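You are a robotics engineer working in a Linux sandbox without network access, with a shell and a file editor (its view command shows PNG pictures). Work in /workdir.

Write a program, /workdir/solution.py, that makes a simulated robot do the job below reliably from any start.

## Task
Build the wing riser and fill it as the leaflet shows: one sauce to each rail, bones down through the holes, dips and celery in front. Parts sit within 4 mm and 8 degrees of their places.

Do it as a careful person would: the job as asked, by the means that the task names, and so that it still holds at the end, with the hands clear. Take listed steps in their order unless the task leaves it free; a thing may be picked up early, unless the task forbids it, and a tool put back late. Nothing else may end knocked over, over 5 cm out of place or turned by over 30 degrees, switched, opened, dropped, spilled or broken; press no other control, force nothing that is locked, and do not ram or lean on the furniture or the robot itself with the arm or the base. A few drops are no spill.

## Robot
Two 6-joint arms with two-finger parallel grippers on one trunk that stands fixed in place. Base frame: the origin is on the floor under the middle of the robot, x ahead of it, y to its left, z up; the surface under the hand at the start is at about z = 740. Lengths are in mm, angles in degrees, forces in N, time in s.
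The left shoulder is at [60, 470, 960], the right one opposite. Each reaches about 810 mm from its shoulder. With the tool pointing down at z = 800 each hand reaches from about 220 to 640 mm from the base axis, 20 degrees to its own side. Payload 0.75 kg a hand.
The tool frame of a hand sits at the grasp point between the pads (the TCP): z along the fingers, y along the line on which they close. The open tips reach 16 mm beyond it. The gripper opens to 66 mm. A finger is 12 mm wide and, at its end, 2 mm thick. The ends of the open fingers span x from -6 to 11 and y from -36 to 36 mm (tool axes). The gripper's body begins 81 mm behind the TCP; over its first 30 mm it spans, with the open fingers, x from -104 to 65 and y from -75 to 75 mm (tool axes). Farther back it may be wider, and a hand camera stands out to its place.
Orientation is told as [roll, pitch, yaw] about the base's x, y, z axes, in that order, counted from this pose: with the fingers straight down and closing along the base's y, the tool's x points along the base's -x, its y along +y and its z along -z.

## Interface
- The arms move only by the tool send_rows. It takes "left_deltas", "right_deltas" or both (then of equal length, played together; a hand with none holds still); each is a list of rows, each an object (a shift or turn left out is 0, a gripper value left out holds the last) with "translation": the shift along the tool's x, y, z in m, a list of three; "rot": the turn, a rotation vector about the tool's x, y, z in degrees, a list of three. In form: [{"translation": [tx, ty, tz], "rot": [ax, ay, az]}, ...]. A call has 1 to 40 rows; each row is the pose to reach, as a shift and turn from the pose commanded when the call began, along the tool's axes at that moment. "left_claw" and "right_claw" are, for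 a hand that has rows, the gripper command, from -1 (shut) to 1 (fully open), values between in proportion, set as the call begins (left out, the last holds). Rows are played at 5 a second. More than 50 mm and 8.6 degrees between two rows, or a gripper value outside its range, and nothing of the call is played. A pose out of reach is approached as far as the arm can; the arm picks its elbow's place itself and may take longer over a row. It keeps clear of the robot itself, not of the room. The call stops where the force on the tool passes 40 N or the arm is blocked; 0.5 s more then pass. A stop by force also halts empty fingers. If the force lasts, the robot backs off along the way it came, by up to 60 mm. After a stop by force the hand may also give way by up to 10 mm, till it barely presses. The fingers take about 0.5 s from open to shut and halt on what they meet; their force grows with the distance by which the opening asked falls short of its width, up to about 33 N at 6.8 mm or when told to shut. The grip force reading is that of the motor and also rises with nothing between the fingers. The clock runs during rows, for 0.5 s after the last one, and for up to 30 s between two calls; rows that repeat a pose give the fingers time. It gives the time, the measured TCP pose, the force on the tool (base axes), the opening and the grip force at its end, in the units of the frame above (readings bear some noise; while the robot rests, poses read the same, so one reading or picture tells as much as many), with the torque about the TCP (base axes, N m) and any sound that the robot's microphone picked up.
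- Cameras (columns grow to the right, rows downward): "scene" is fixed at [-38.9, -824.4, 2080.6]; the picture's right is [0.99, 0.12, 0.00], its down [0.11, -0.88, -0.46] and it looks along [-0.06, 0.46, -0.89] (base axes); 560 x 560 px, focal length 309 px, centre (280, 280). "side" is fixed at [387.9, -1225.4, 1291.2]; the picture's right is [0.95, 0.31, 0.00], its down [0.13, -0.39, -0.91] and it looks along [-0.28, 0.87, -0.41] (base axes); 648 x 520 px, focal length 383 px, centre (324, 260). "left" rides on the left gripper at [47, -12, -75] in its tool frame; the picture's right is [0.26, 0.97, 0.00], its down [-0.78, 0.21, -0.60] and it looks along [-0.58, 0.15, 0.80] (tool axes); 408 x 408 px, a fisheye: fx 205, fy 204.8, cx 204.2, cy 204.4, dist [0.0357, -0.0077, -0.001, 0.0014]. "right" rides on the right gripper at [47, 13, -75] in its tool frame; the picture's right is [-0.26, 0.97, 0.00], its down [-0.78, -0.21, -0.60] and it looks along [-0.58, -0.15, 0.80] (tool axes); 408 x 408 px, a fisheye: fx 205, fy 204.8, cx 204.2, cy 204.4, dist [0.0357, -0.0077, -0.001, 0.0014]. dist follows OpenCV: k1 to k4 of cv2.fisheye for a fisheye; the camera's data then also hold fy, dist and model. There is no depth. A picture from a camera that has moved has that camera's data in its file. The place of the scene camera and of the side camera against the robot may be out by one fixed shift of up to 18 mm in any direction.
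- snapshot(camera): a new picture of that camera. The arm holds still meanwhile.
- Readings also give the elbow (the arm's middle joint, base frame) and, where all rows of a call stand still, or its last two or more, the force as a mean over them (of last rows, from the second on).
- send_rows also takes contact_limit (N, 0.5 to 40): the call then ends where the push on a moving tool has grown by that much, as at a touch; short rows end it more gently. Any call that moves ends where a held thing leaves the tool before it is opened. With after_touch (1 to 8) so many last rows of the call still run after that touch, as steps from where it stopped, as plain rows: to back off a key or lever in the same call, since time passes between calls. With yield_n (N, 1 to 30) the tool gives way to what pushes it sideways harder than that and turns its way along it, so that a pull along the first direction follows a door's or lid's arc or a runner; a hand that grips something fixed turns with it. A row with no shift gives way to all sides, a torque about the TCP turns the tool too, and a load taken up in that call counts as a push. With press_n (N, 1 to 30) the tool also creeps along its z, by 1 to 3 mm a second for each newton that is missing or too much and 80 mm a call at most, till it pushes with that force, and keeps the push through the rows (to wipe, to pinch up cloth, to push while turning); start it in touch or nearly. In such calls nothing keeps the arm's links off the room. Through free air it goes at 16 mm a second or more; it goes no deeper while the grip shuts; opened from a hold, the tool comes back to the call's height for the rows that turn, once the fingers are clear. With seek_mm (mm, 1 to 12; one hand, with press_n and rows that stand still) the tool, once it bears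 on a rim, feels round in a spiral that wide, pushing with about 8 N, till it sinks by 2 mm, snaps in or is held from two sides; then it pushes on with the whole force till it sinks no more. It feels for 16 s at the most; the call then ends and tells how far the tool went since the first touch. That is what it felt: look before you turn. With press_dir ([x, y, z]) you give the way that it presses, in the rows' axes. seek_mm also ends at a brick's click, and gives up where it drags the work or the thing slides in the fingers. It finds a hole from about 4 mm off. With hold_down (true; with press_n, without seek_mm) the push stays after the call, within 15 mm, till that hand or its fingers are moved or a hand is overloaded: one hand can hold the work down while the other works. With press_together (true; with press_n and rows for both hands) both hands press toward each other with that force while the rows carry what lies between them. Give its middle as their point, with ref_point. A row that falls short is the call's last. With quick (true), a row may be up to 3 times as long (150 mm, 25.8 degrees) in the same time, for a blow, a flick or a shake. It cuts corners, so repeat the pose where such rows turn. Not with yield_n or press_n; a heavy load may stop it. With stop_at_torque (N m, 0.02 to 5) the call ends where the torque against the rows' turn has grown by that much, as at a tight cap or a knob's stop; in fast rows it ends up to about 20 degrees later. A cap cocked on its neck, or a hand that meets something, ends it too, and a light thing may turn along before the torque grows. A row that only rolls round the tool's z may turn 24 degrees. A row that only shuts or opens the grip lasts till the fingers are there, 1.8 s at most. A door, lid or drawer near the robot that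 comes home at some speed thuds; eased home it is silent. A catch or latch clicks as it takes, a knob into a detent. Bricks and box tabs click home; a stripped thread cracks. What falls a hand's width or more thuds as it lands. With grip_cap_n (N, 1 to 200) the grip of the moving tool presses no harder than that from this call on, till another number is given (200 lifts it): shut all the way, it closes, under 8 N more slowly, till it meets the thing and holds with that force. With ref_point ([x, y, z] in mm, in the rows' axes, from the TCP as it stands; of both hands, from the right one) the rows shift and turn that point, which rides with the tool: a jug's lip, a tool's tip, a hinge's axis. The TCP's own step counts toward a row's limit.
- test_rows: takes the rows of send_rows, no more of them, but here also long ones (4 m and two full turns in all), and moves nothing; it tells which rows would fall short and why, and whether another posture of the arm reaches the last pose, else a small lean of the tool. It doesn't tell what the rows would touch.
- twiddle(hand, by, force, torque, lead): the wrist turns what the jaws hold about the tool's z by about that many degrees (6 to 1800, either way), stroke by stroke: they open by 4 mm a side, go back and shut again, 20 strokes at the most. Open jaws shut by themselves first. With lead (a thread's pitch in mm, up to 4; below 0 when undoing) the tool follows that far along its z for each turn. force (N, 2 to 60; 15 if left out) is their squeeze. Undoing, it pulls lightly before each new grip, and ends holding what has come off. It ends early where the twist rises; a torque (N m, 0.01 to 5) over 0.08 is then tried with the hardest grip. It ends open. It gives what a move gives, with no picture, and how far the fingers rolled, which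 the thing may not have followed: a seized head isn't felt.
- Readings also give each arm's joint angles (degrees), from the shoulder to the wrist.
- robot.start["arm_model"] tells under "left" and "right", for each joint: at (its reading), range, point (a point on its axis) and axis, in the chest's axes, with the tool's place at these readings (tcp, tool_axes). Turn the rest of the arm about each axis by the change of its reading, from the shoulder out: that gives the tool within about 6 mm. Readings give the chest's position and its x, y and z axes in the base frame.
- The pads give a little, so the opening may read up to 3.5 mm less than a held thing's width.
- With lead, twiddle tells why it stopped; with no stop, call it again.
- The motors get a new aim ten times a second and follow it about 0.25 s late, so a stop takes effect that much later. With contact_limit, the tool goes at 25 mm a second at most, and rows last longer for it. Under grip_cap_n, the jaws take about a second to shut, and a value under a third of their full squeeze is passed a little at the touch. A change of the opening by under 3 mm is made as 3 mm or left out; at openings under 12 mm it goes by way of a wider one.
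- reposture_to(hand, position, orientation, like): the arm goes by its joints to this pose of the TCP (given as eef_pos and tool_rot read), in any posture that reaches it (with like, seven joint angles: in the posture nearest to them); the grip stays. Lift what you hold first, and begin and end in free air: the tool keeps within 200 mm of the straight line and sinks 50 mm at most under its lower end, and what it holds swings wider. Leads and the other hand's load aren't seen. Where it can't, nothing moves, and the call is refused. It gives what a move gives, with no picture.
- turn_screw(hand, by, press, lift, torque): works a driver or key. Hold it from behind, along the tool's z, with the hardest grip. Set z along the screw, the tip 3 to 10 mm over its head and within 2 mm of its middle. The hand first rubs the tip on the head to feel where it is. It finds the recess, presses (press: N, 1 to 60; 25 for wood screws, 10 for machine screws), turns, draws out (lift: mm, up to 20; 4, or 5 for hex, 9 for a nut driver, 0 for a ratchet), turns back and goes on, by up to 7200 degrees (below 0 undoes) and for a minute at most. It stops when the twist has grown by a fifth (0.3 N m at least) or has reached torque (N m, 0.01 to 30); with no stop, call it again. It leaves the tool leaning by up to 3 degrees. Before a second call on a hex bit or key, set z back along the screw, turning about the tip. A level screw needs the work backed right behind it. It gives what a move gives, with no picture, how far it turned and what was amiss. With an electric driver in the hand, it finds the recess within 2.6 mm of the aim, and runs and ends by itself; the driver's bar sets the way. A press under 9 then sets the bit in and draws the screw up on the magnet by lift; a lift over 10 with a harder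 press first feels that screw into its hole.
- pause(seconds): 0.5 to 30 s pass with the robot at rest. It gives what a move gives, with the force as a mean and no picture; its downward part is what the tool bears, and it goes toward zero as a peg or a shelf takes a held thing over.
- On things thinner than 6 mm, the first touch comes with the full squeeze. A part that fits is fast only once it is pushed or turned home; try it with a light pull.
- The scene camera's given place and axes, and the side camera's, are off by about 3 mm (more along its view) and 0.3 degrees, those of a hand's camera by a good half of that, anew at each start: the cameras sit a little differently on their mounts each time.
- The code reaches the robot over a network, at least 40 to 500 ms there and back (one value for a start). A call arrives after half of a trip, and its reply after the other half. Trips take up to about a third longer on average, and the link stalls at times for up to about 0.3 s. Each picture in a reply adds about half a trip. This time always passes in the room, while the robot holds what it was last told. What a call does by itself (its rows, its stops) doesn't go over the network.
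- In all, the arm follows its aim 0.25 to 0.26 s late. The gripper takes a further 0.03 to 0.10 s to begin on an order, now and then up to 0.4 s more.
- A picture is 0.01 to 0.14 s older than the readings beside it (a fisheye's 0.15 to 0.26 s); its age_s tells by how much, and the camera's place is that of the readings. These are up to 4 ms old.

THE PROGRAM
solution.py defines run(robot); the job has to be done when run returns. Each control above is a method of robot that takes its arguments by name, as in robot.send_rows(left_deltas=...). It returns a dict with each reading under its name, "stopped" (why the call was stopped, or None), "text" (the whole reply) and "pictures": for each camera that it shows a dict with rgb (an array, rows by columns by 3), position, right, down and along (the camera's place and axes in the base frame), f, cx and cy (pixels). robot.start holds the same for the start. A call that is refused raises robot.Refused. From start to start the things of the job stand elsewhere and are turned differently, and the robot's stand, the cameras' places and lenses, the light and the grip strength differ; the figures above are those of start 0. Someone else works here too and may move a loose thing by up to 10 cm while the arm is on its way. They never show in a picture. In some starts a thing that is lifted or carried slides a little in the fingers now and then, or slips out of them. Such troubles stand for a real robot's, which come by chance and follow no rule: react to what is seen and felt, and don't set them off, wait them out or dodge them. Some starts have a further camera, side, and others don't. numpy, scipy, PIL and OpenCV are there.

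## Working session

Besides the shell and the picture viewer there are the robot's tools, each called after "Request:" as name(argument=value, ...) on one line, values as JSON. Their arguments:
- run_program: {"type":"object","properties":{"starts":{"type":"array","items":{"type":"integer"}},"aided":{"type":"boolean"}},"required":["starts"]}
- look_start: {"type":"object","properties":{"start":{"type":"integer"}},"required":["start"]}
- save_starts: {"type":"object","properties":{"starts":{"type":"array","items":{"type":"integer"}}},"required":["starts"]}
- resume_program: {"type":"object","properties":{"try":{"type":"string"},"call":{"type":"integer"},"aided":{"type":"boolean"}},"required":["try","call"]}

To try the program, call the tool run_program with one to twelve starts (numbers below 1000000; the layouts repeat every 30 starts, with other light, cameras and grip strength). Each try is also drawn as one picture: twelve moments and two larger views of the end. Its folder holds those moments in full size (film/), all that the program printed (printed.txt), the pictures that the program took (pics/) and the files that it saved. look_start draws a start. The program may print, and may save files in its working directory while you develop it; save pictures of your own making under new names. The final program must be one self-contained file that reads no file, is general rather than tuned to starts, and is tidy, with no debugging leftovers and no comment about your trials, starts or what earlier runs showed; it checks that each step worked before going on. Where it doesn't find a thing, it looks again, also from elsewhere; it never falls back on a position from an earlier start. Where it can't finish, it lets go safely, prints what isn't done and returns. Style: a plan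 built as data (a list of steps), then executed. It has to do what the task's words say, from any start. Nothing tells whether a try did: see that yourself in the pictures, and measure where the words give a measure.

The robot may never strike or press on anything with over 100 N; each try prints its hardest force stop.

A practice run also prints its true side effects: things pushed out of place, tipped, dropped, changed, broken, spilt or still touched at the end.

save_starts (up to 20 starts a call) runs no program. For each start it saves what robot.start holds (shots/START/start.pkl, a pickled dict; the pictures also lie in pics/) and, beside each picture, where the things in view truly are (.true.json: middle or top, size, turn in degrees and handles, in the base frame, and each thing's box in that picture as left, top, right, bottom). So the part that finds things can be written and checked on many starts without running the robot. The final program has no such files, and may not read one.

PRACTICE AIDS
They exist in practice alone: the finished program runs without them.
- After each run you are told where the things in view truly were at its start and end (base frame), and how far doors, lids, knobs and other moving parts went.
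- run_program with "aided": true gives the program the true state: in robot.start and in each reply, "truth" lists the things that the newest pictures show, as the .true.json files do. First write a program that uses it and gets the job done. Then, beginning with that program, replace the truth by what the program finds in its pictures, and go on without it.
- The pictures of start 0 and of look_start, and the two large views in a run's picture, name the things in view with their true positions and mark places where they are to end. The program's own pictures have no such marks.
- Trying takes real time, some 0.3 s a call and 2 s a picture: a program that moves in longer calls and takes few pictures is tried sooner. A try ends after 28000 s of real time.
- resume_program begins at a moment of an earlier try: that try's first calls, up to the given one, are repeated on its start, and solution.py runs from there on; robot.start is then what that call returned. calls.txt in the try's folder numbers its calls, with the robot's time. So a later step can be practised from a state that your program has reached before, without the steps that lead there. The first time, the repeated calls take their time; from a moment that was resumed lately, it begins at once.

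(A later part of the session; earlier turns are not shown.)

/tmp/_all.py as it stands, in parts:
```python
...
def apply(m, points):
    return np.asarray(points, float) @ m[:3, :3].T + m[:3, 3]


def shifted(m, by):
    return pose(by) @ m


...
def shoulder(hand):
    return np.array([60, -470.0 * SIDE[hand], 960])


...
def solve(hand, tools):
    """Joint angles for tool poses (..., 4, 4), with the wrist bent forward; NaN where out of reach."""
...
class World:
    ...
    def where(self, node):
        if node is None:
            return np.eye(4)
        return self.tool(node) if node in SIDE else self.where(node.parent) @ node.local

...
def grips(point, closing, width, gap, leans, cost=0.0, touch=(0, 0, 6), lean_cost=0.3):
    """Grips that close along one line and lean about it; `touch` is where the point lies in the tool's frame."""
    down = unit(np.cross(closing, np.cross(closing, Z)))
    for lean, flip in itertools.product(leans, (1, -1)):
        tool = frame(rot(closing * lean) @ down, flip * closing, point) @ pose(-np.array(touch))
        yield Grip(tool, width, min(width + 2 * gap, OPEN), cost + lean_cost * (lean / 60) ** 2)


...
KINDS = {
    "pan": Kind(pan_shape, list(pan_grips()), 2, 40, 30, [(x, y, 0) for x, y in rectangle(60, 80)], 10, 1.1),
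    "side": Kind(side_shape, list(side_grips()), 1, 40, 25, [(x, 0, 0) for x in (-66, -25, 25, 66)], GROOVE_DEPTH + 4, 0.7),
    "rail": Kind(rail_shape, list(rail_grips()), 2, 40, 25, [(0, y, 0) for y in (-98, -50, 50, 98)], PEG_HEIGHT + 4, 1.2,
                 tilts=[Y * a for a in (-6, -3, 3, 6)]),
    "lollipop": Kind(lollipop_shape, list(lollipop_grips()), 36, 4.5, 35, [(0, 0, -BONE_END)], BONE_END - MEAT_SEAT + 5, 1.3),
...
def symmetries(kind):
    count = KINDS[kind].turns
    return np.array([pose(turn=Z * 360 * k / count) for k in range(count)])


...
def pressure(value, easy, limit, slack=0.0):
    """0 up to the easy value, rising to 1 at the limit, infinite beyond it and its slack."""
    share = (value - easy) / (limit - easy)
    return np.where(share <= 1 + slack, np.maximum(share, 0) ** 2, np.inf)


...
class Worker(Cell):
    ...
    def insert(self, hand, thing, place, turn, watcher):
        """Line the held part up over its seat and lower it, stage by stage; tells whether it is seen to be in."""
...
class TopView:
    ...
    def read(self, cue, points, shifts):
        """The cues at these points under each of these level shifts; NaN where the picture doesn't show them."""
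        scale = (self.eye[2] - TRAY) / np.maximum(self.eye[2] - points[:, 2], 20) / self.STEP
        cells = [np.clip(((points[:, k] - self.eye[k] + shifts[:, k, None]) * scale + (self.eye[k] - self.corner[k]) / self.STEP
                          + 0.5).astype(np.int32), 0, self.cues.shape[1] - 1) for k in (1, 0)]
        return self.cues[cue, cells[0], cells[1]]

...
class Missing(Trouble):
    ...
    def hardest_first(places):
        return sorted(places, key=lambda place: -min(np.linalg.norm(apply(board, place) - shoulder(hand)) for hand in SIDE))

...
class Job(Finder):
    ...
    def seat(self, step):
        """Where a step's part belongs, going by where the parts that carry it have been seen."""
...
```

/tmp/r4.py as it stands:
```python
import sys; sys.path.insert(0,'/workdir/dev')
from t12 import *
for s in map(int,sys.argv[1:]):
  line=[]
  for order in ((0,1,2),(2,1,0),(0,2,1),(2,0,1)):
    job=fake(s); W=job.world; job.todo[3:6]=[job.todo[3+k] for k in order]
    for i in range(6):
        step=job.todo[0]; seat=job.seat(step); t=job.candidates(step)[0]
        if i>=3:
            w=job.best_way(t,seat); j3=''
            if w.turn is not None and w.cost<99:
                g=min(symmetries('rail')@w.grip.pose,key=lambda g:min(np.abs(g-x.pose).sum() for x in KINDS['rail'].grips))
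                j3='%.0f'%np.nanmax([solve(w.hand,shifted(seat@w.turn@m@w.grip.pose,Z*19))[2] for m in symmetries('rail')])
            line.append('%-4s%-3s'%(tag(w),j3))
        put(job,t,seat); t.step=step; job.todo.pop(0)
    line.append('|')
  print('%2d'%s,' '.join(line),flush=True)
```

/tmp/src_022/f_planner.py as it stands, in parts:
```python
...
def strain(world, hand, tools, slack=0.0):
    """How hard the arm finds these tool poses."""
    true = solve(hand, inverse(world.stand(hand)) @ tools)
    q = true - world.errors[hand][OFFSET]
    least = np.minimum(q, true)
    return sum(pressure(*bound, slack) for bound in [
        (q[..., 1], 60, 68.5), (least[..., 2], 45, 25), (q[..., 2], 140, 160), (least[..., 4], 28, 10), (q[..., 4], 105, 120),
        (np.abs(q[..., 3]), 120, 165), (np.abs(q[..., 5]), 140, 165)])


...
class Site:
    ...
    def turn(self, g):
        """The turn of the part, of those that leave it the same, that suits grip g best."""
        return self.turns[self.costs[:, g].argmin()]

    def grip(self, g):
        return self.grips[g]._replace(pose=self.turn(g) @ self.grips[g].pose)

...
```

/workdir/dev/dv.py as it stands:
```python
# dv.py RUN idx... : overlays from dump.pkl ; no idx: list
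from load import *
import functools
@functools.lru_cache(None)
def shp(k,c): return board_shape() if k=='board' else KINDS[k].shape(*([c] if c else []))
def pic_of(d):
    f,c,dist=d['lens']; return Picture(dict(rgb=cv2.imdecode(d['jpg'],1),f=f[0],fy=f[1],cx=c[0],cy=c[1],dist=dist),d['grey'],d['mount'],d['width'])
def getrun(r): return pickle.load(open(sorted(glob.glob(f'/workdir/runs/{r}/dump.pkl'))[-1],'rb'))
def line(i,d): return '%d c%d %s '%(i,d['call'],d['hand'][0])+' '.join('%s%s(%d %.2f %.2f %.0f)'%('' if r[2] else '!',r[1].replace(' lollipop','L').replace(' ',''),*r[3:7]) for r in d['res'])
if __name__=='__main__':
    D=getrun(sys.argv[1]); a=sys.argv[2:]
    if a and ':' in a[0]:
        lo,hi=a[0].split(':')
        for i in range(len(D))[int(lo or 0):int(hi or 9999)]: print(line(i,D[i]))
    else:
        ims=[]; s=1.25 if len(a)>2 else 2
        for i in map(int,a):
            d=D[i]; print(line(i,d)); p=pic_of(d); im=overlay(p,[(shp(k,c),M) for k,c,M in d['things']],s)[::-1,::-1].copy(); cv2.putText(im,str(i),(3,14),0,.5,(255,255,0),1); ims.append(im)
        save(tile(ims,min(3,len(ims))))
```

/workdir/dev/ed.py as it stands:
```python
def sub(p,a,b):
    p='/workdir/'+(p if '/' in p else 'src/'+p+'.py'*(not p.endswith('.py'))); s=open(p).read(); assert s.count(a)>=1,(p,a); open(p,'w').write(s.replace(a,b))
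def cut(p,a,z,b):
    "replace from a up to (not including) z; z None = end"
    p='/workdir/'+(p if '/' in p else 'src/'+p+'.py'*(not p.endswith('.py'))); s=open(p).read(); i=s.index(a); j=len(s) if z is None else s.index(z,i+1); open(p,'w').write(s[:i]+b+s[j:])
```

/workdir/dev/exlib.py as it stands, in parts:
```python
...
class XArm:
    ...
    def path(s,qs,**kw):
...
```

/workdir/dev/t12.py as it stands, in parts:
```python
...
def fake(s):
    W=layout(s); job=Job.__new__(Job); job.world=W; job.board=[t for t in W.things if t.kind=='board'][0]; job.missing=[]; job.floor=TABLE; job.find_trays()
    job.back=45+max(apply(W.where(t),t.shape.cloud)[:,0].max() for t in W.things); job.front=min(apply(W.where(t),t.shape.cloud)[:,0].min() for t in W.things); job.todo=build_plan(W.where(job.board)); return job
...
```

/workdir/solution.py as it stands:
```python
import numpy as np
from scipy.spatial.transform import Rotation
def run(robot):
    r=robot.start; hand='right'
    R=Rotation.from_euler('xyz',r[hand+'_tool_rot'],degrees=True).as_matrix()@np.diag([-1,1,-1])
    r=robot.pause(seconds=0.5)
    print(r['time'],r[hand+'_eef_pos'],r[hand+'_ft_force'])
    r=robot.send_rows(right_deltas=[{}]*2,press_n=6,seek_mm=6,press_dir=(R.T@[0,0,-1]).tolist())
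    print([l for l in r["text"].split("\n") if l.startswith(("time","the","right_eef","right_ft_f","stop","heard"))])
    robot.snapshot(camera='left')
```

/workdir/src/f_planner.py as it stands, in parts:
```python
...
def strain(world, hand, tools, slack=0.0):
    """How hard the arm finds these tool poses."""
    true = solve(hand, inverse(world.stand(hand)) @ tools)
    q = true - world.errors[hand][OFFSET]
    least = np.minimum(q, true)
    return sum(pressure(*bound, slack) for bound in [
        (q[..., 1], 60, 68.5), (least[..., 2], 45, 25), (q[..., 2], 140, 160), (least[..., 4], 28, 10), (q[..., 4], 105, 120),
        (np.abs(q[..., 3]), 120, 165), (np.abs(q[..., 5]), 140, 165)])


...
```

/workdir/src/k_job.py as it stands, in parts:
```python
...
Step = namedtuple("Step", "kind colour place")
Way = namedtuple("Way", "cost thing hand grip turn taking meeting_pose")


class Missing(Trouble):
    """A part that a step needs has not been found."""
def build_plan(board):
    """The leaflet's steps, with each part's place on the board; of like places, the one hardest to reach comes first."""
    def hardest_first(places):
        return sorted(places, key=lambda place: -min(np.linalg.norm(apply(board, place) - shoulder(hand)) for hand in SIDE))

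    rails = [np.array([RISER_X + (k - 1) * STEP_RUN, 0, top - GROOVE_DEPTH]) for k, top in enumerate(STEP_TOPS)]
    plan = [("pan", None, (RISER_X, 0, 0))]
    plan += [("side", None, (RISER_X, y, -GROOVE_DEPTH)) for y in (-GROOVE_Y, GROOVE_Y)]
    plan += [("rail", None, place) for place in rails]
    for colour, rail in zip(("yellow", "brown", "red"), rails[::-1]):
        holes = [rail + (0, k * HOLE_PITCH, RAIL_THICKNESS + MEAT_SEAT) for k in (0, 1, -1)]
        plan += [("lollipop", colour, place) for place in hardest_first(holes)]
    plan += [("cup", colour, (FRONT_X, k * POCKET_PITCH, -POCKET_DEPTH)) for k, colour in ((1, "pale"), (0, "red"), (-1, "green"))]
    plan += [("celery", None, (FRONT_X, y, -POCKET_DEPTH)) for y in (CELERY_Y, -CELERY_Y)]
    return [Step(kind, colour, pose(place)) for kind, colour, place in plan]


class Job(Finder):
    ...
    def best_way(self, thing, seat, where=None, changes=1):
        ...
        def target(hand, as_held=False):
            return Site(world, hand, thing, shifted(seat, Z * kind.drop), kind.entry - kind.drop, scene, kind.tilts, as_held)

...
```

```bash
cd /workdir/dev && python3 - <<'E'
s=open('/tmp/r4.py').read()
s=s.replace("np.nanmax([solve(w.hand,shifted(seat@w.turn@m@w.grip.pose,Z*19))[2] for m in symmetries('rail')])","solve(w.hand,shifted(seat@w.turn@g,Z*19))[2]")
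s=s.replace("g=min(symmetries('rail')@w.grip.pose,key=lambda g:min(np.abs(g-x.pose).sum() for x in KINDS['rail'].grips))","g=LG[0]")
s=s.replace("for s in map(int","""LG=[0]
_cg=choose_grip
def choose_grip(*S):
    c,g=_cg(*S)
    if S[0].hand=='left': LG[0]=S[0].grips[g].pose
    return c,g
import load; load.choose_grip=choose_grip
for s in map(int""")
open('/tmp/r4.py','w').write(s)
E
sed -i 's/(least\[..., 2\], 45, 25)/(least[..., 2], 45, 25)/' ../src/f_planner.py; (python3 /tmp/r4.py 0 1 4 11 12 13 14 15 > /tmp/a.txt 2>&1 & python3 /tmp/r4.py 16 17 18 21 22 23 25 29 > /tmp/b.txt 2>&1; wait); cat /tmp/a.txt /tmp/b.txt
```

```text
 0 L0  44  L0  43  L3  35  | L2  32  L4  38  L3  45  | L0  44  L2  32  L4  38  | L2  32  L0  44  L4  38  |
 1 L0  48  L2  32  L4  40  | lr1     L5  30  L4  45  | L0  48  lr1     L5  30  | lr1     L0  44  L5  30  |
 4 L0  48  L0  38  L5  35  | lr1     L4  41  L3  42  | L0  48  lr1     L4  41  | lr1     L0  45  L4  41  |
11 L0  83  L0  69  L2  54  | L0  49  L3  72  L3  84  | L0  83  L0  49  L3  72  | L0  49  L0  83  L3  72  |
12 L0  45  L2  41  L5  30  | L5  29  L4  35  L3  42  | L0  45  L5  29  L4  35  | L5  29  L0  43  L4  35  |
13 L0  43  L2  34  L5  30  | L4  42  L5  33  L4  39  | L0  43  L4  42  L5  33  | L4  42  L0  38  L5  33  |
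14 L0  46  L0  39  L1  40  | L1  40  L4  45  L4  37  | L0  46  L1  40  L4  45  | L1  40  L0  43  L4  45  |
15 L0  64  L0  49  L2  40  | L0  40  L3  52  L3  69  | L0  64  L1  36  L3  52  | L0  40  L0  64  L3  52  |
16 L0  59  L0  42  L2  40  | L1  36  L3  48  L3  66  | L0  59  L1  34  L3  48  | L1  36  L0  59  L3  48  |
17 L0  46  L1  35  L4  34  | L4  39  L4  40  L3  41  | L0  46  L4  39  L4  40  | L4  39  L0  44  L4  40  |
18 L0  44  L2  26  L4  42  | lr1     L5  33  L4  39  | L0  44  lr1     L5  33  | lr1     L0  38  L5  33  |
21 L0  72  L0  56  L1  44  | L0  49  L3  55  L3  69  | L0  72  L0  49  L3  55  | L0  49  L0  72  L3  55  |
22 L0  43  L3  34  lr3     | lr1     L5  37  L4  37  | L0  43  lr1     L5  37  | lr1     L1  30  L5  37  |
23 L0  43  L3  41  L4  32  | lr1     L5  43  L4  40  | L0  43  lr1     L5  43  | lr1     L1  38  L5  43  |
25 L0  50  L0  45  L3  36  | L1  34  L4  42  L3  45  | L0  50  L2  34  L4  42  | L1  34  L0  50  L4  42  |
29 L0  49  L0  40  L3  30  | L3  30  L4  43  L3  44  | L0  49  L3  30  L4  43  | L3  30  L0  47  L4  43  |
```

```bash
cd /workdir/dev && cat > /tmp/e3.py <<'E'
import sys; sys.path.insert(0,'/workdir/dev')
from ed import *
sub('f_planner','''    """How hard the arm finds these tool poses."""''','''    """How hard the arm finds these tool poses; it is least exact when nearly stretched."""''')
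sub('f_planner','''    return sum(pressure(*bound, slack) for bound in [
        (q[..., 1], 60, 68.5), (least[..., 2], 45, 25), (q[..., 2], 140, 160), (least[..., 4], 28, 10), (q[..., 4], 105, 120),
''','''    return 6 * pressure(least[..., 2], 42, 25, slack) + sum(pressure(*bound, slack) for bound in [
        (q[..., 1], 60, 68.5), (q[..., 2], 140, 160), (least[..., 4], 28, 10), (q[..., 4], 105, 120),
''')
E
python3 /tmp/e3.py; (python3 /tmp/r4.py 0 1 4 12 13 14 15 > /tmp/a.txt 2>&1 & python3 /tmp/r4.py 16 17 18 22 23 25 29 > /tmp/b.txt 2>&1; wait); cat /tmp/a.txt /tmp/b.txt
```

```text
 0 L0  44  L0  43  L4  42  | lr1     L4  45  L3  42  | L0  44  lr1     L4  45  | lr1     L0  44  L4  45  |
 1 L0  42  L2  41  L4  40  | lr1     L5  40  L4  45  | L0  42  lr1     L5  40  | lr1     L0  44  L5  40  |
 4 L0  48  L1  38  lr3     | lr1     L4  41  L3  42  | L0  48  lr1     L4  41  | lr1     L0  45  L4  41  |
12 L0  45  L2  41  L8  30  | L5  37  L4  44  L3  42  | L0  45  L5  37  L4  44  | L5  37  L0  43  L4  44  |
13 L0  43  L2  38  lr4     | L4  42  L5  39  L4  47  | L0  43  L4  42  L5  39  | L4  42  L0  45  L5  39  |
14 L0  46  L0  46  L1  40  | L1  40  L4  45  L4  42  | L0  46  L1  40  L4  45  | L1  40  L0  43  L4  45  |
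15 L0  64  L0  41  L2  43  | L0  40  L3  52  L3  69  | L0  64  L1  40  L3  52  | L0  40  L0  64  L3  52  |
16 L0  59  L0  42  L2  40  | L1  40  L3  48  L3  66  | L0  59  L2  40  L3  48  | L1  40  L0  59  L3  48  |
17 L0  46  L1  35  L5  41  | L4  39  L4  40  L3  41  | L0  46  L4  39  L4  40  | L4  39  L0  44  L4  40  |
18 L0  41  L2  38  L4  42  | lr1     L5  40  L4  39  | L0  41  lr1     L5  40  | lr1     L0  45  L5  40  |
22 L0  43  lr1     lr3     | lr1     L6  39  L4  40  | L0  43  lr1     L6  39  | lr1     L1  41  L6  39  |
23 L0  43  L3  41  L5  38  | lr1     L5  43  L4  40  | L0  43  lr1     L5  43  | lr1     L1  38  L5  43  |
25 L0  50  L0  45  L3  42  | L2  40  L4  42  L3  45  | L0  50  L2  40  L4  42  | L2  40  L0  50  L4  42  |
29 L0  41  L0  40  L4  38  | L4  43  L4  43  L3  44  | L0  41  L4  43  L4  43  | L4  43  L0  41  L4  43  |
```

```bash
cd /workdir/dev && cat > /tmp/e4.py <<'E'
import sys; sys.path.insert(0,'/workdir/dev')
from ed import *
sub('k_job','''    def hardest_first(places):
        return sorted(places, key=lambda place: -min(np.linalg.norm(apply(board, place) - shoulder(hand)) for hand in SIDE))
''','''    def reach(place):
        return min(np.linalg.norm(apply(board, place) - shoulder(hand)) for hand in SIDE)
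''')
sub('k_job','for place in hardest_first(holes)]','for place in sorted(holes, key=reach, reverse=True)]')
sub('k_job','''    plan += [("rail", None, place) for place in rails]''','''    plan += [("rail", None, rails[k]) for k in ((0, 2, 1) if reach(rails[2]) > LONG_REACH else (0, 1, 2))]''')
sub('k_job','''"cost thing hand grip turn taking meeting_pose")
''','''"cost thing hand grip turn taking meeting_pose")
# A top rail's place that is farther than this from both shoulders is not left for the last rail, which lies farthest.
LONG_REACH = 705
''')
sub('k_job','kind.entry - kind.drop, scene','kind.entry - kind.drop + 8, scene')
E
python3 /tmp/e4.py; cat > /tmp/r6.py <<'E'
import sys; sys.path.insert(0,'/workdir/dev')
from t12 import *
for s in range(30):
    job=fake(s); P=job.world.where(job.board)@max((x.place for x in job.todo if x.kind=='rail'),key=lambda p:p[0,3]); print(s,'%.0f'%min(np.linalg.norm(P[:3,3]-shoulder(h)) for h in SIDE),'%.0f'%max(job.world.where(t)[0,3] for t in job.world.things if t.kind=='rail'),end='; ')
E
python3 /tmp/r6.py; echo; python3 dv.py 022_start119 46:48 | cut -c1-200;  python3 dv.py 022_start115 84:88 | cut -c1-200; cd ..; for s in 102 90 115; do echo == $s; sed -n '/STEP 18 celery/,$p' runs/022_start$s/log.txt | grep -v "over w off\|over off" | cut -c1-140 | head -28; done
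```

```text
0 712 632; 1 698 637; 2 683 632; 3 723 632; 4 599 632; 5 716 632; 6 689 632; 7 716 630; 8 706 632; 9 690 638; 10 716 632; 11 608 582; 12 725 684; 13 715 682; 14 662 623; 15 660 688; 16 670 686; 17 719 682; 18 680 632; 19 662 632; 20 698 632; 21 639 582; 22 683 632; 23 698 632; 24 708 632; 25 702 682; 26 653 627; 27 711 632; 28 724 632; 29 715 682; 
46 c162 r pan(23 0.91 1.00 1) !board(31 0.35 0.83 1) side(81 0.73 0.69 3) yellowL(13 1.00 1.00 4) !redL(0 0.00 0.00 0) brownL(46 0.87 0.98 14) yellowL(39 0.85 0.93 2) !brownL(0 0.00 0.00 0)
47 c163 l pan(97 0.80 1.00 1) !board(147 0.61 0.15 12) side(78 0.90 0.99 9) !rail(0 0.00 0.00 0) !rail(0 0.00 0.00 0)
84 c254 r pan(16 1.00 1.00 1) !board(19 0.42 0.44 1) side(41 0.46 0.58 2) !redL(0 0.00 0.00 0) yellowL(51 0.98 0.99 2) !brownL(0 0.00 0.00 0) redL(30 0.93 0.98 3) brownL(22 0.82 0.89 0)
85 c255 l pan(106 0.72 1.00 13) !board(82 0.67 0.17 2) side(34 0.94 1.00 1) !rail(0 0.00 0.00 0)
86 c257 r pan(22 0.82 1.00 0) !board(22 0.59 0.53 1) side(66 0.77 0.75 7) !redL(0 0.00 0.00 0) yellowL(55 0.91 0.99 2) !brownL(0 0.00 0.00 0) redL(36 0.94 0.95 1) brownL(21 0.76 0.94 0)
87 c258 l pan(108 0.74 1.00 3) !board(88 0.69 0.27 2) side(66 0.92 0.99 5) !rail(0 0.00 0.00 0)
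== 102
#60 c1243 p482 t1596 cpu198 STEP 18 celery None
  c1243 p482 t1596 pick r cost 4.8 lean 36 at [-16.1   0.   16.7] w18.0
    c1256 p485 t1618 took w17.3 f6.0 local [ 0.  -0.1 -0.  -1.  -0.   0.3]
  #61 c1258 p486 t1619 over cost 3.5 at [33.9 -0.  15. ]
    c1273 p490 t1642 took w17.3 f5.3 local [-0.  -0.5  0.  -1.2 -0.  -0.3]
    c1273 p490 t1642 let go at w17.3
  #62 c1279 p492 t1650 put l cost 1.2 tilt 0
    c1297 p500 t1679 DOWN w off [ 1.5 -1.2  3.7] rot [-0.  0. -0.] w17.3 F[-3.  3.  5.]
    c1303 p502 t1688 free off [ 1.7 -2.   1.6] rot [-0.3 -0.1  0.2] w28.4 F[ 1. -2. -2.]
#63 c1303 p502 t1688 cpu210 STEP 19 celery None
  c1303 p502 t1688 pick r cost 1.8 lean 37 at [ 1.9 -0.  16.7] w18.0
    c1317 p505 t1710 took w17.6 f5.7 local [-0.  -0.5  0.  -2.1 -0.   0.1]
  #64 c1319 p506 t1712 put r cost 0.1 tilt 0
    c1335 p512 t1738 hold seen 1 of 2
    c1335 p512 t1738 DOWN w off [1.4 2.6 4.1] rot [ 0.2 -0.   0.2] w17.3 F[-0. -2.  1.]
    c1342 p514 t1748 free off [ 1.7  3.5 -0.4] rot [-1.6  1.9  0.2] w28.4 F[ 3.  4. -2.]
  #65 c1342 p514 t1748 TROUBLE the celery doesn't sit in its place
    c1355 p517 t1764 caught up yellow lollipop
  #66 c1358 p518 t1767 searched 0s [('celery', [-3.0, 1.0, -1.0, 484.0, -49.0, 754.0])] missing []
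#67 c1360 p518 t1770 cpu219 STEP 19 celery None
  #68 c1360 p518 t1770 TROUBLE no hand can bring the celery to its place
  #69 c1372 p522 t1796 searched 0s [('celery', [-1.0, 0.0, -2.0, 484.0, -48.0, 754.0])] missing []
#70 c1374 p522 t1799 cpu236 STEP 19 celery None
  #71 c1374 p522 t1799 TROUBLE no hand can bring the celery to its place
    c1383 p525 t1822 caught up yellow lollipop
  #72 c1386 p526 t1825 searched 0s [('celery', [-1.0, 0.0, -2.0, 483.0, -49.0, 754.0])] missing []
#73 c1388 p526 t1828 cpu253 STEP 19 celery None
  #74 c1388 p526 t1828 TROUBLE no hand can bring the celery to its place
== 90
#42 c998 p408 t1633 cpu153 STEP 18 celery None
  c998 p408 t1633 pick r cost 6.5 lean 32 at [ 6.4  0.  17.2] w18.0
    c1009 p411 t1654 took w17.2 f6.7 local [ 0.  -0.2  0.  -1.3 -0.  -0.2]
  #43 c1011 p412 t1656 over cost 6.4 at [-33.9   0.   15. ]
    c1026 p416 t1686 took w17.0 f6.4 local [-0.   0.3 -0.   0.8 -0.  -1. ]
    c1026 p416 t1686 let go at w17.0
  #44 c1032 p418 t1695 put l cost 2.8 tilt 18
    c1047 p424 t1722 DOWN w off [1.9 2.7 4. ] rot [-0.6 -1.   3.2] w17.2 F[-1.  2.  2.]
    c1059 p432 t1736 DOWN w off [-0.2  0.1  0.8] rot [-0.7  0.3 -0.5] w17.2 F[-2.  2.  2.]
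    c1066 p434 t1750 free off [ 0.3  0.9 -9.3] rot [-18.9   3.   -1.4] w28.2 F[ 1. -2. -2.]
#45 c1066 p434 t1750 cpu165 STEP 19 celery None
  #46 c1066 p434 t1750 TROUBLE no hand can bring the celery to its place
  #47 c1080 p438 t1774 searched 0s [('celery', [-1.0, 28.0, 176.0, 610.0, -373.0, 736.0])] missing []
#48 c1082 p438 t1778 cpu174 STEP 19 celery None
  #49 c1082 p438 t1778 TROUBLE no hand can bring the celery to its place
  #50 c1094 p442 t1804 searched 0s [('celery', [-2.0, 29.0, 174.0, 609.0, -374.0, 737.0])] missing []
#51 c1096 p442 t1807 cpu188 STEP 19 celery None
  #52 c1096 p442 t1807 TROUBLE no hand can bring the celery to its place
  #53 c1108 p446 t1833 searched 0s [('celery', [-2.0, 31.0, 174.0, 608.0, -373.0, 739.0])] missing []
#54 c1110 p446 t1837 cpu203 STEP 19 celery None
  #55 c1110 p446 t1837 TROUBLE no hand can bring the celery to its place
  #56 c1122 p450 t1864 searched 0s [('celery', [-1.0, 33.0, 174.0, 609.0, -374.0, 739.0])] missing []
#57 c1124 p450 t1868 cpu219 STEP 19 celery None
  #58 c1124 p450 t1868 TROUBLE no hand can bring the celery to its place
  #59 c1136 p454 t1894 searched 0s [('celery', [-1.0, 35.0, 173.0, 609.0, -374.0, 739.0])] missing []
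#60 c1138 p454 t1898 cpu235 STEP 19 celery None
  #61 c1138 p454 t1898 TROUBLE no hand can bring the celery to its place
  #62 c1150 p458 t1922 searched 0s [('celery', [-1.0, 37.0, 173.0, 609.0, -374.0, 739.0])] missing []
== 115
#61 c1228 p484 t1691 cpu189 STEP 18 celery None
  c1228 p484 t1691 pick r cost 4.6 lean 35 at [25.1 -0.  16.7] w18.0
  #62 c1233 p485 t1704 TROUBLE the celery is not where it was
  #63 c1249 p489 t1724 searched 0s [('celery', [-1.0, 0.0, 3.0, 650.0, -316.0, 743.0])] missing []
#64 c1251 p489 t1728 cpu197 STEP 18 celery None
  c1251 p489 t1728 pick r cost 5.1 lean 36 at [-16.1   0.   16.7] w18.0
    c1262 p492 t1749 took w17.4 f4.3 local [-0.  -0.5 -0.  -1.5  0.  -1.3]
  #65 c1264 p493 t1751 over cost 3.3 at [33.3  0.  15.6]
    c1279 p497 t1778 took w17.4 f5.1 local [-0.  -0.6  0.  -0.1 -0.  -0.4]
    c1279 p497 t1778 let go at w17.4
  #66 c1285 p499 t1786 put l cost 0.1 tilt 0
    c1313 p513 t1828 DOWN w off [ 0.6 -0.3  2.5] rot [ 1.4 -0.   0.1] w17.4 F[-2.  2.  2.]
    c1320 p515 t1839 free off [-0.3 -0.2 -0.4] rot [ 0.4 -0.1 -1.1] w28.3 F[ 0. -1. -3.]
#67 c1320 p515 t1839 cpu211 STEP 19 celery None
  c1320 p515 t1839 pick r cost 2.7 lean 36 at [-7.1  0.  16.7] w18.0
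    c1334 p518 t1863 took w17.4 f4.7 local [-0.   0.1  0.  -0.4  0.  -1.5]
  #68 c1336 p519 t1864 put r cost 0.5 tilt 0
    c1354 p527 t1892 DOWN w off [ 3.8 -0.5  4.9] rot [-0.2 -0.3 -0.1] w17.4 F[-4. -4.  6.]
    c1366 p535 t1905 DOWN w off [-0.5 -0.7  5.4] rot [-0.3  0.2  0.2] w17.6 F[-3. -5. 12.]
  #69 c1374 p537 t1923 TROUBLE the celery is not where it was
    c1381 p538 t1935 caught up side
    c1381 p538 t1935 caught up red cup
    c1381 p538 t1935 caught up pale cup
    c1381 p538 t1935 caught up red lollipop
    c1384 p539 t1938 caught up red cup
    c1384 p539 t1938 caught up red lollipop
    c1384 p539 t1938 caught up red lollipop
    c1384 p539 t1938 caught up rail
```

```bash
cd /workdir; ls; wc -l src/*; cat dev/mk.sh; ls runs | tail -20
```

```text
dev
pics
runs
shots
solution.py
src
start0
   156 src/a_geometry.py
   280 src/b_shapes.py
   223 src/c_vision.py
   208 src/d_world.py
    93 src/e_kinds.py
   261 src/f_planner.py
   167 src/g_rig.py
   139 src/h_cell.py
   194 src/i_worker.py
   291 src/j_finder.py
   273 src/k_job.py
  2285 total
#!/bin/bash
# mk.sh [experiment.py ...] : solution.py = src + experiment
cd /workdir; cat src/[a-z]_*.py > solution.py; for f in "$@"; do cat dev/$f >> solution.py; done; python3 -m py_compile solution.py && rm -rf __pycache__
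021_start73
021_start75
021_start77
021_start78
021_start83
021_start85
022_start101
022_start102
022_start103
022_start107
022_start108
022_start112
022_start113
022_start115
022_start119
022_start90
022_start91
022_start94
023_start107
024_start108
```

```bash
cd /workdir; cat src/k_job.py
```

```text
# ---------------------------------------------------------------- the job

Step = namedtuple("Step", "kind colour place")
Way = namedtuple("Way", "cost thing hand grip turn taking meeting_pose")
# A top rail's place that is farther than this from both shoulders is not left for the last rail, which lies farthest.
LONG_REACH = 705


class Missing(Trouble):
    """A part that a step needs has not been found."""


def build_plan(board):
    """The leaflet's steps, with each part's place on the board; of like places, the one hardest to reach comes first."""
    def reach(place):
        return min(np.linalg.norm(apply(board, place) - shoulder(hand)) for hand in SIDE)

    rails = [np.array([RISER_X + (k - 1) * STEP_RUN, 0, top - GROOVE_DEPTH]) for k, top in enumerate(STEP_TOPS)]
    plan = [("pan", None, (RISER_X, 0, 0))]
    plan += [("side", None, (RISER_X, y, -GROOVE_DEPTH)) for y in (-GROOVE_Y, GROOVE_Y)]
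    plan += [("rail", None, rails[k]) for k in ((0, 2, 1) if reach(rails[2]) > LONG_REACH else (0, 1, 2))]
    for colour, rail in zip(("yellow", "brown", "red"), rails[::-1]):
        holes = [rail + (0, k * HOLE_PITCH, RAIL_THICKNESS + MEAT_SEAT) for k in (0, 1, -1)]
        plan += [("lollipop", colour, place) for place in sorted(holes, key=reach, reverse=True)]
    plan += [("cup", colour, (FRONT_X, k * POCKET_PITCH, -POCKET_DEPTH)) for k, colour in ((1, "pale"), (0, "red"), (-1, "green"))]
    plan += [("celery", None, (FRONT_X, y, -POCKET_DEPTH)) for y in (CELERY_Y, -CELERY_Y)]
    return [Step(kind, colour, pose(place)) for kind, colour, place in plan]


class Job(Finder):
    """Chooses a part, a hand and a grip for each step, and carries it out."""

    def __init__(self, robot):
        super().__init__(robot)
        self.todo = build_plan(pose())

    def placed(self, kind):
        return [thing for thing in self.world.things if thing.kind == kind and thing.step]

    def carriers(self, step):
        if step.kind == "rail":
            return self.placed("side")
        if step.kind == "lollipop":
            return [rail for rail in self.placed("rail") if abs(rail.step.place[0, 3] - step.place[0, 3]) < 1]
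        return [self.board]

    def seat(self, step):
        """Where a step's part belongs, going by where the parts that carry it have been seen."""
        place = step.place
        if step.kind == "rail":
            right, left = [apply(side.local @ inverse(side.step.place), place[:3, 3] + Y * side.step.place[1, 3])
                           for side in sorted(self.carriers(step), key=lambda side: side.step.place[1, 3])]
            place = frame(Z, left - right, (left + right) / 2)
        if step.kind == "lollipop":
            rail = self.carriers(step)[0]
            holes = apply(rail.local, [(0, k * HOLE_PITCH, RAIL_THICKNESS + MEAT_SEAT) for k in (-1, 0, 1)])
            place = pose(min(holes, key=lambda hole: np.linalg.norm(hole - place[:3, 3])))
        return self.world.where(self.board) @ place

    def in_place(self, thing, step):
        sideways, height, tilt = miss(thing, self.world.where(thing), self.seat(step))
        return thing.parent not in SIDE and sideways < 4 and abs(height) < 3.5 and tilt < (20 if thing.kind in ("lollipop", "celery") else 7)

    # ------------------------------------------------------------ choosing

    def candidates(self, step):
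        """The parts worth planning for: one begun with, the nearest rail, the piece of meat that suits the place's distance."""
        world = self.world
        free = [t for t in world.things if (t.kind, t.colour) == step[:2] and not t.step]
        if not free:
            raise Missing(f"no {step.kind} is found")
        begun = [thing for thing in free if thing.origin is not None or self.in_place(thing, step)]
        if begun:
            return [max(begun, key=lambda thing: (thing.parent in SIDE, self.in_place(thing, step)))]
        if step.kind == "rail":
            return [min(free, key=lambda thing: world.where(thing)[0, 3])]
        if step.kind == "lollipop":
            def far(where):
                return np.linalg.norm(where[:3, 3] - shoulder("right"))
            rank = sum(far(self.seat(other)) < far(self.seat(step)) - 1 for other in self.todo if other[:2] == step[:2])
            return [sorted(free, key=lambda thing: far(world.where(thing)))[min(rank, len(free) - 1)]]
        return free

    def best_way(self, thing, seat, where=None, changes=1):
        """How a part gets to a seat from where it is, or from another pose, changing hands so many times at most."""
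        world, kind, scene = self.world, KINDS[thing.kind], self.scene_about(thing)
        changes *= thing.kind != "cup"
        held = thing.parent if thing.parent in SIDE and where is None else None
        sources = [Hold(thing)] if held else [
            Site(world, hand, thing, world.where(thing) if where is None else where, lift_of(thing), scene) for hand in SIDE]

        def target(hand, as_held=False):
            return Site(world, hand, thing, shifted(seat, Z * kind.drop), kind.entry - kind.drop + 8, scene, kind.tilts, as_held)

        targets, ways = {hand: target(hand, hand == held) for hand in SIDE}, []
        for source in sources:
            cost, g = choose_grip(source, targets[source.hand])
            ways.append(Way(cost, thing, source.hand, source.grip(g), targets[source.hand].turn(g), None, None))
        for source in sources if changes and min(way.cost for way in ways) > 2 else ():
            cost, g, taking, meeting_pose = choose_handover(world, thing, source, targets[OTHER[source.hand]], scene)
            ways.append(Way(cost + 2, thing, source.hand, source.grip(g), None, taking, meeting_pose))
        for source in sources if changes > 1 and np.isinf(min(way.cost for way in ways)) else ():
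            cost, g, taking, meeting_pose = choose_handover(world, thing, source, Midair(OTHER[source.hand], thing), scene)
            ways.append(Way(cost + choose_grip(target(source.hand))[0], thing, source.hand, source.grip(g), None, taking, meeting_pose))
        return min(ways, key=lambda way: way.cost)

    def stations(self, thing):
        """Free places to set a part down on its way: where it or its like came from, or at the board's front."""
        def on_board(place):
            return Place(lambda: self.world.where(self.board) @ place, [self.board])

        if thing.parent in SIDE:
            yield Place(thing.origin.copy, [])
        for step in self.todo if thing.kind == "cup" else ():
            if step.kind == "cup" and step.colour != thing.colour:
                yield on_board(step.place)
            if step.kind == "celery":
                yield from (on_board(shifted(step.place, (x, 0, POCKET_DEPTH))) for x in (0, -15, 15))
        for other in self.placed("cup" if thing.kind == "celery" else thing.kind):
            for yaw in (0, 45, 90, 135) if thing.kind == "celery" else (0,):
                if other.origin is not None:
                    yield Place((other.origin @ pose(turn=Z * yaw)).copy, [])

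    def station(self, thing, seat):
        """The best place from which a part that can't go straight to its seat can be taken anew, if there is one."""
        best, least = None, np.inf
        for place in self.stations(thing):
            cost = self.best_way(thing, place.seat(), changes=0).cost
            if cost < least:
                cost += self.best_way(thing, seat, place.seat()).cost
            if cost < least:
                best, least = place, cost
            if least < (1 if thing.kind == "cup" else 4):
                break
        return best

    # ------------------------------------------------------------ doing

    def bring(self, thing, place):
        """Carry a part to a place, planning anew from how it sits in the fingers."""
        for _ in range(6):
            way = self.best_way(thing, place.seat(), changes=2)
            if np.isinf(way.cost):
                break
            if thing.parent not in SIDE:
                self.pick_up(way.hand, thing, way.grip)
            elif way.taking:
                self.hand_over(way.hand, thing, way.taking, way.meeting_pose)
            else:
                return self.put_down(way.hand, thing, place, way.turn)
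        raise Doubtful(f"no hand can bring the {thing} to its place", thing)

    def carry_out(self, step):
        place, things = Place(functools.partial(self.seat, step), self.carriers(step)), self.candidates(step)
        thing = things[0]
        if not self.in_place(thing, step):
            cost, thing = min((self.best_way(thing, place.seat()) for thing in things), key=lambda way: way.cost)[:2]
            station = self.station(thing, place.seat()) if np.isinf(cost) else None
            if station:
                self.bring(thing, station)
            self.bring(thing, place)
            if not self.in_place(thing, step):
                raise Doubtful(f"the {thing} doesn't sit in its place", thing)
        self.world.attach(thing, self.board)
        thing.step = step

    def recover(self, trouble):
        """Bring the hands clear, see what they still hold, and find what has gone."""
        world, lost = self.world, trouble.thing if isinstance(trouble, Doubtful) else None
        seats = [self.seat(step) for step in self.todo[:1]]
        for hand in sorted(SIDE, key=lambda hand: bool(world.held(hand))):
            thing = world.held(hand)
            if thing and not world.grasps(hand):
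                self.forget(thing, *seats)
                self.withdraw(hand, shifted(world.tool(hand), Z * 40))
            self.come_clear(hand)
        if lost and (lost is self.board or lost.step):
            self.find_board_again()
        elif lost in world.things and lost.parent not in SIDE:
            self.forget(lost, *seats)
        if isinstance(trouble, Missing):
            self.find_parts(self.free_hands(world.where(self.board)[:3, 3]), astray=True)
        elif self.missing and self.missing[-1].hunches:
            self.find_again(self.missing[-1])
        for hand in SIDE:
            if world.held(hand):
                self.rest(OTHER[hand])
                watching = self.go_and_see(OTHER[hand], world.tool(hand)[:3, 3], 190, lambda ways: 3 * (ways @ world.tool(hand)[:3, 1]) ** 2)
                self.check_hold(hand, watcher=OTHER[hand] if watching else None)
                self.rest(OTHER[hand])

    def insist(self, action, *arguments):
        """Try an action, and after each trouble recover and try again."""
        trouble = None
        for _ in range(8):
            try:
                if trouble:
                    self.recover(trouble)
                return action(*arguments)
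            except Trouble as error:
                if isinstance(error, Missing) and isinstance(trouble, Missing):
                    raise
                trouble = error
        raise trouble

    def inspect(self):
        """Look at the finished riser from both sides; what doesn't sit in its place goes back into the plan."""
        world, spot = self.world, apply(self.world.where(self.board), [0, 0, 40])
        parts = [thing for thing in world.things if thing.step]
        for thing in parts:
            thing.views = 1
            world.loosen(thing, shaken_by(thing, 0.7))
        for hand in SIDE:
            for swing in (-50, 30):
                picture = self.survey(hand, spot, swing, 240)
                if picture:
                    self.view(hand, picture, spot)
            self.rest(hand)
        for thing in parts:
            if thing.kind in FOOD and not self.in_place(thing, thing.step):
                self.todo.append(thing.step)
                thing.step = None

    def take_stock(self):
        """Find the board, the parts and their trays, and lay the plan out for them."""
        world = self.world
        for hand in SIDE:
            self.rest(hand)
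        self.find_board(SIDE)
        self.find_parts(SIDE)
        self.find_trays()
        self.back = max(apply(world.where(thing), thing.shape.cloud)[:, 0].max() for thing in world.things) + 45
        self.todo = build_plan(world.where(self.board))

    def work(self):
        self.insist(self.take_stock)
        for _ in range(2):
            while self.todo:
                self.insist(self.carry_out, self.todo[0])
                self.todo.pop(0)
            self.insist(self.inspect)
            if not self.todo:
                return

    def set_free(self, hand):
        """Put back what the hand holds, or else lower it till it is nearly down, and take the hand away."""
        world, thing = self.world, self.world.held(hand)
        if thing:
            try:
                self.bring(thing, Place(thing.origin.copy, []))
            except Trouble:
                if thing.parent == hand:
                    room = self.scene(hand).clearance(apply(world.where(thing), thing.shape.cloud), 300)
                    self.glide(hand, shifted(world.tool(hand), -Z * room), pace=8, free=False)
                    self.let_go(hand, thing.grip)
                    world.attach(thing, None)
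        self.come_clear(hand)
        self.rest(hand)


def run(robot):
    job = Job(robot)
    try:
        job.work()
    except Trouble as trouble:
        print(f"Stopped: {trouble}.")
    for hand in SIDE:
        try:
            job.set_free(hand)
        except Trouble as trouble:
            print(f"The {hand} hand stays where it is: {trouble}.")
    left = [" ".join(filter(None, (step.colour, step.kind))) for step in job.todo]
    print("Not done: " + ", ".join(left) + "." if left else "The wing riser is built and filled.")
```

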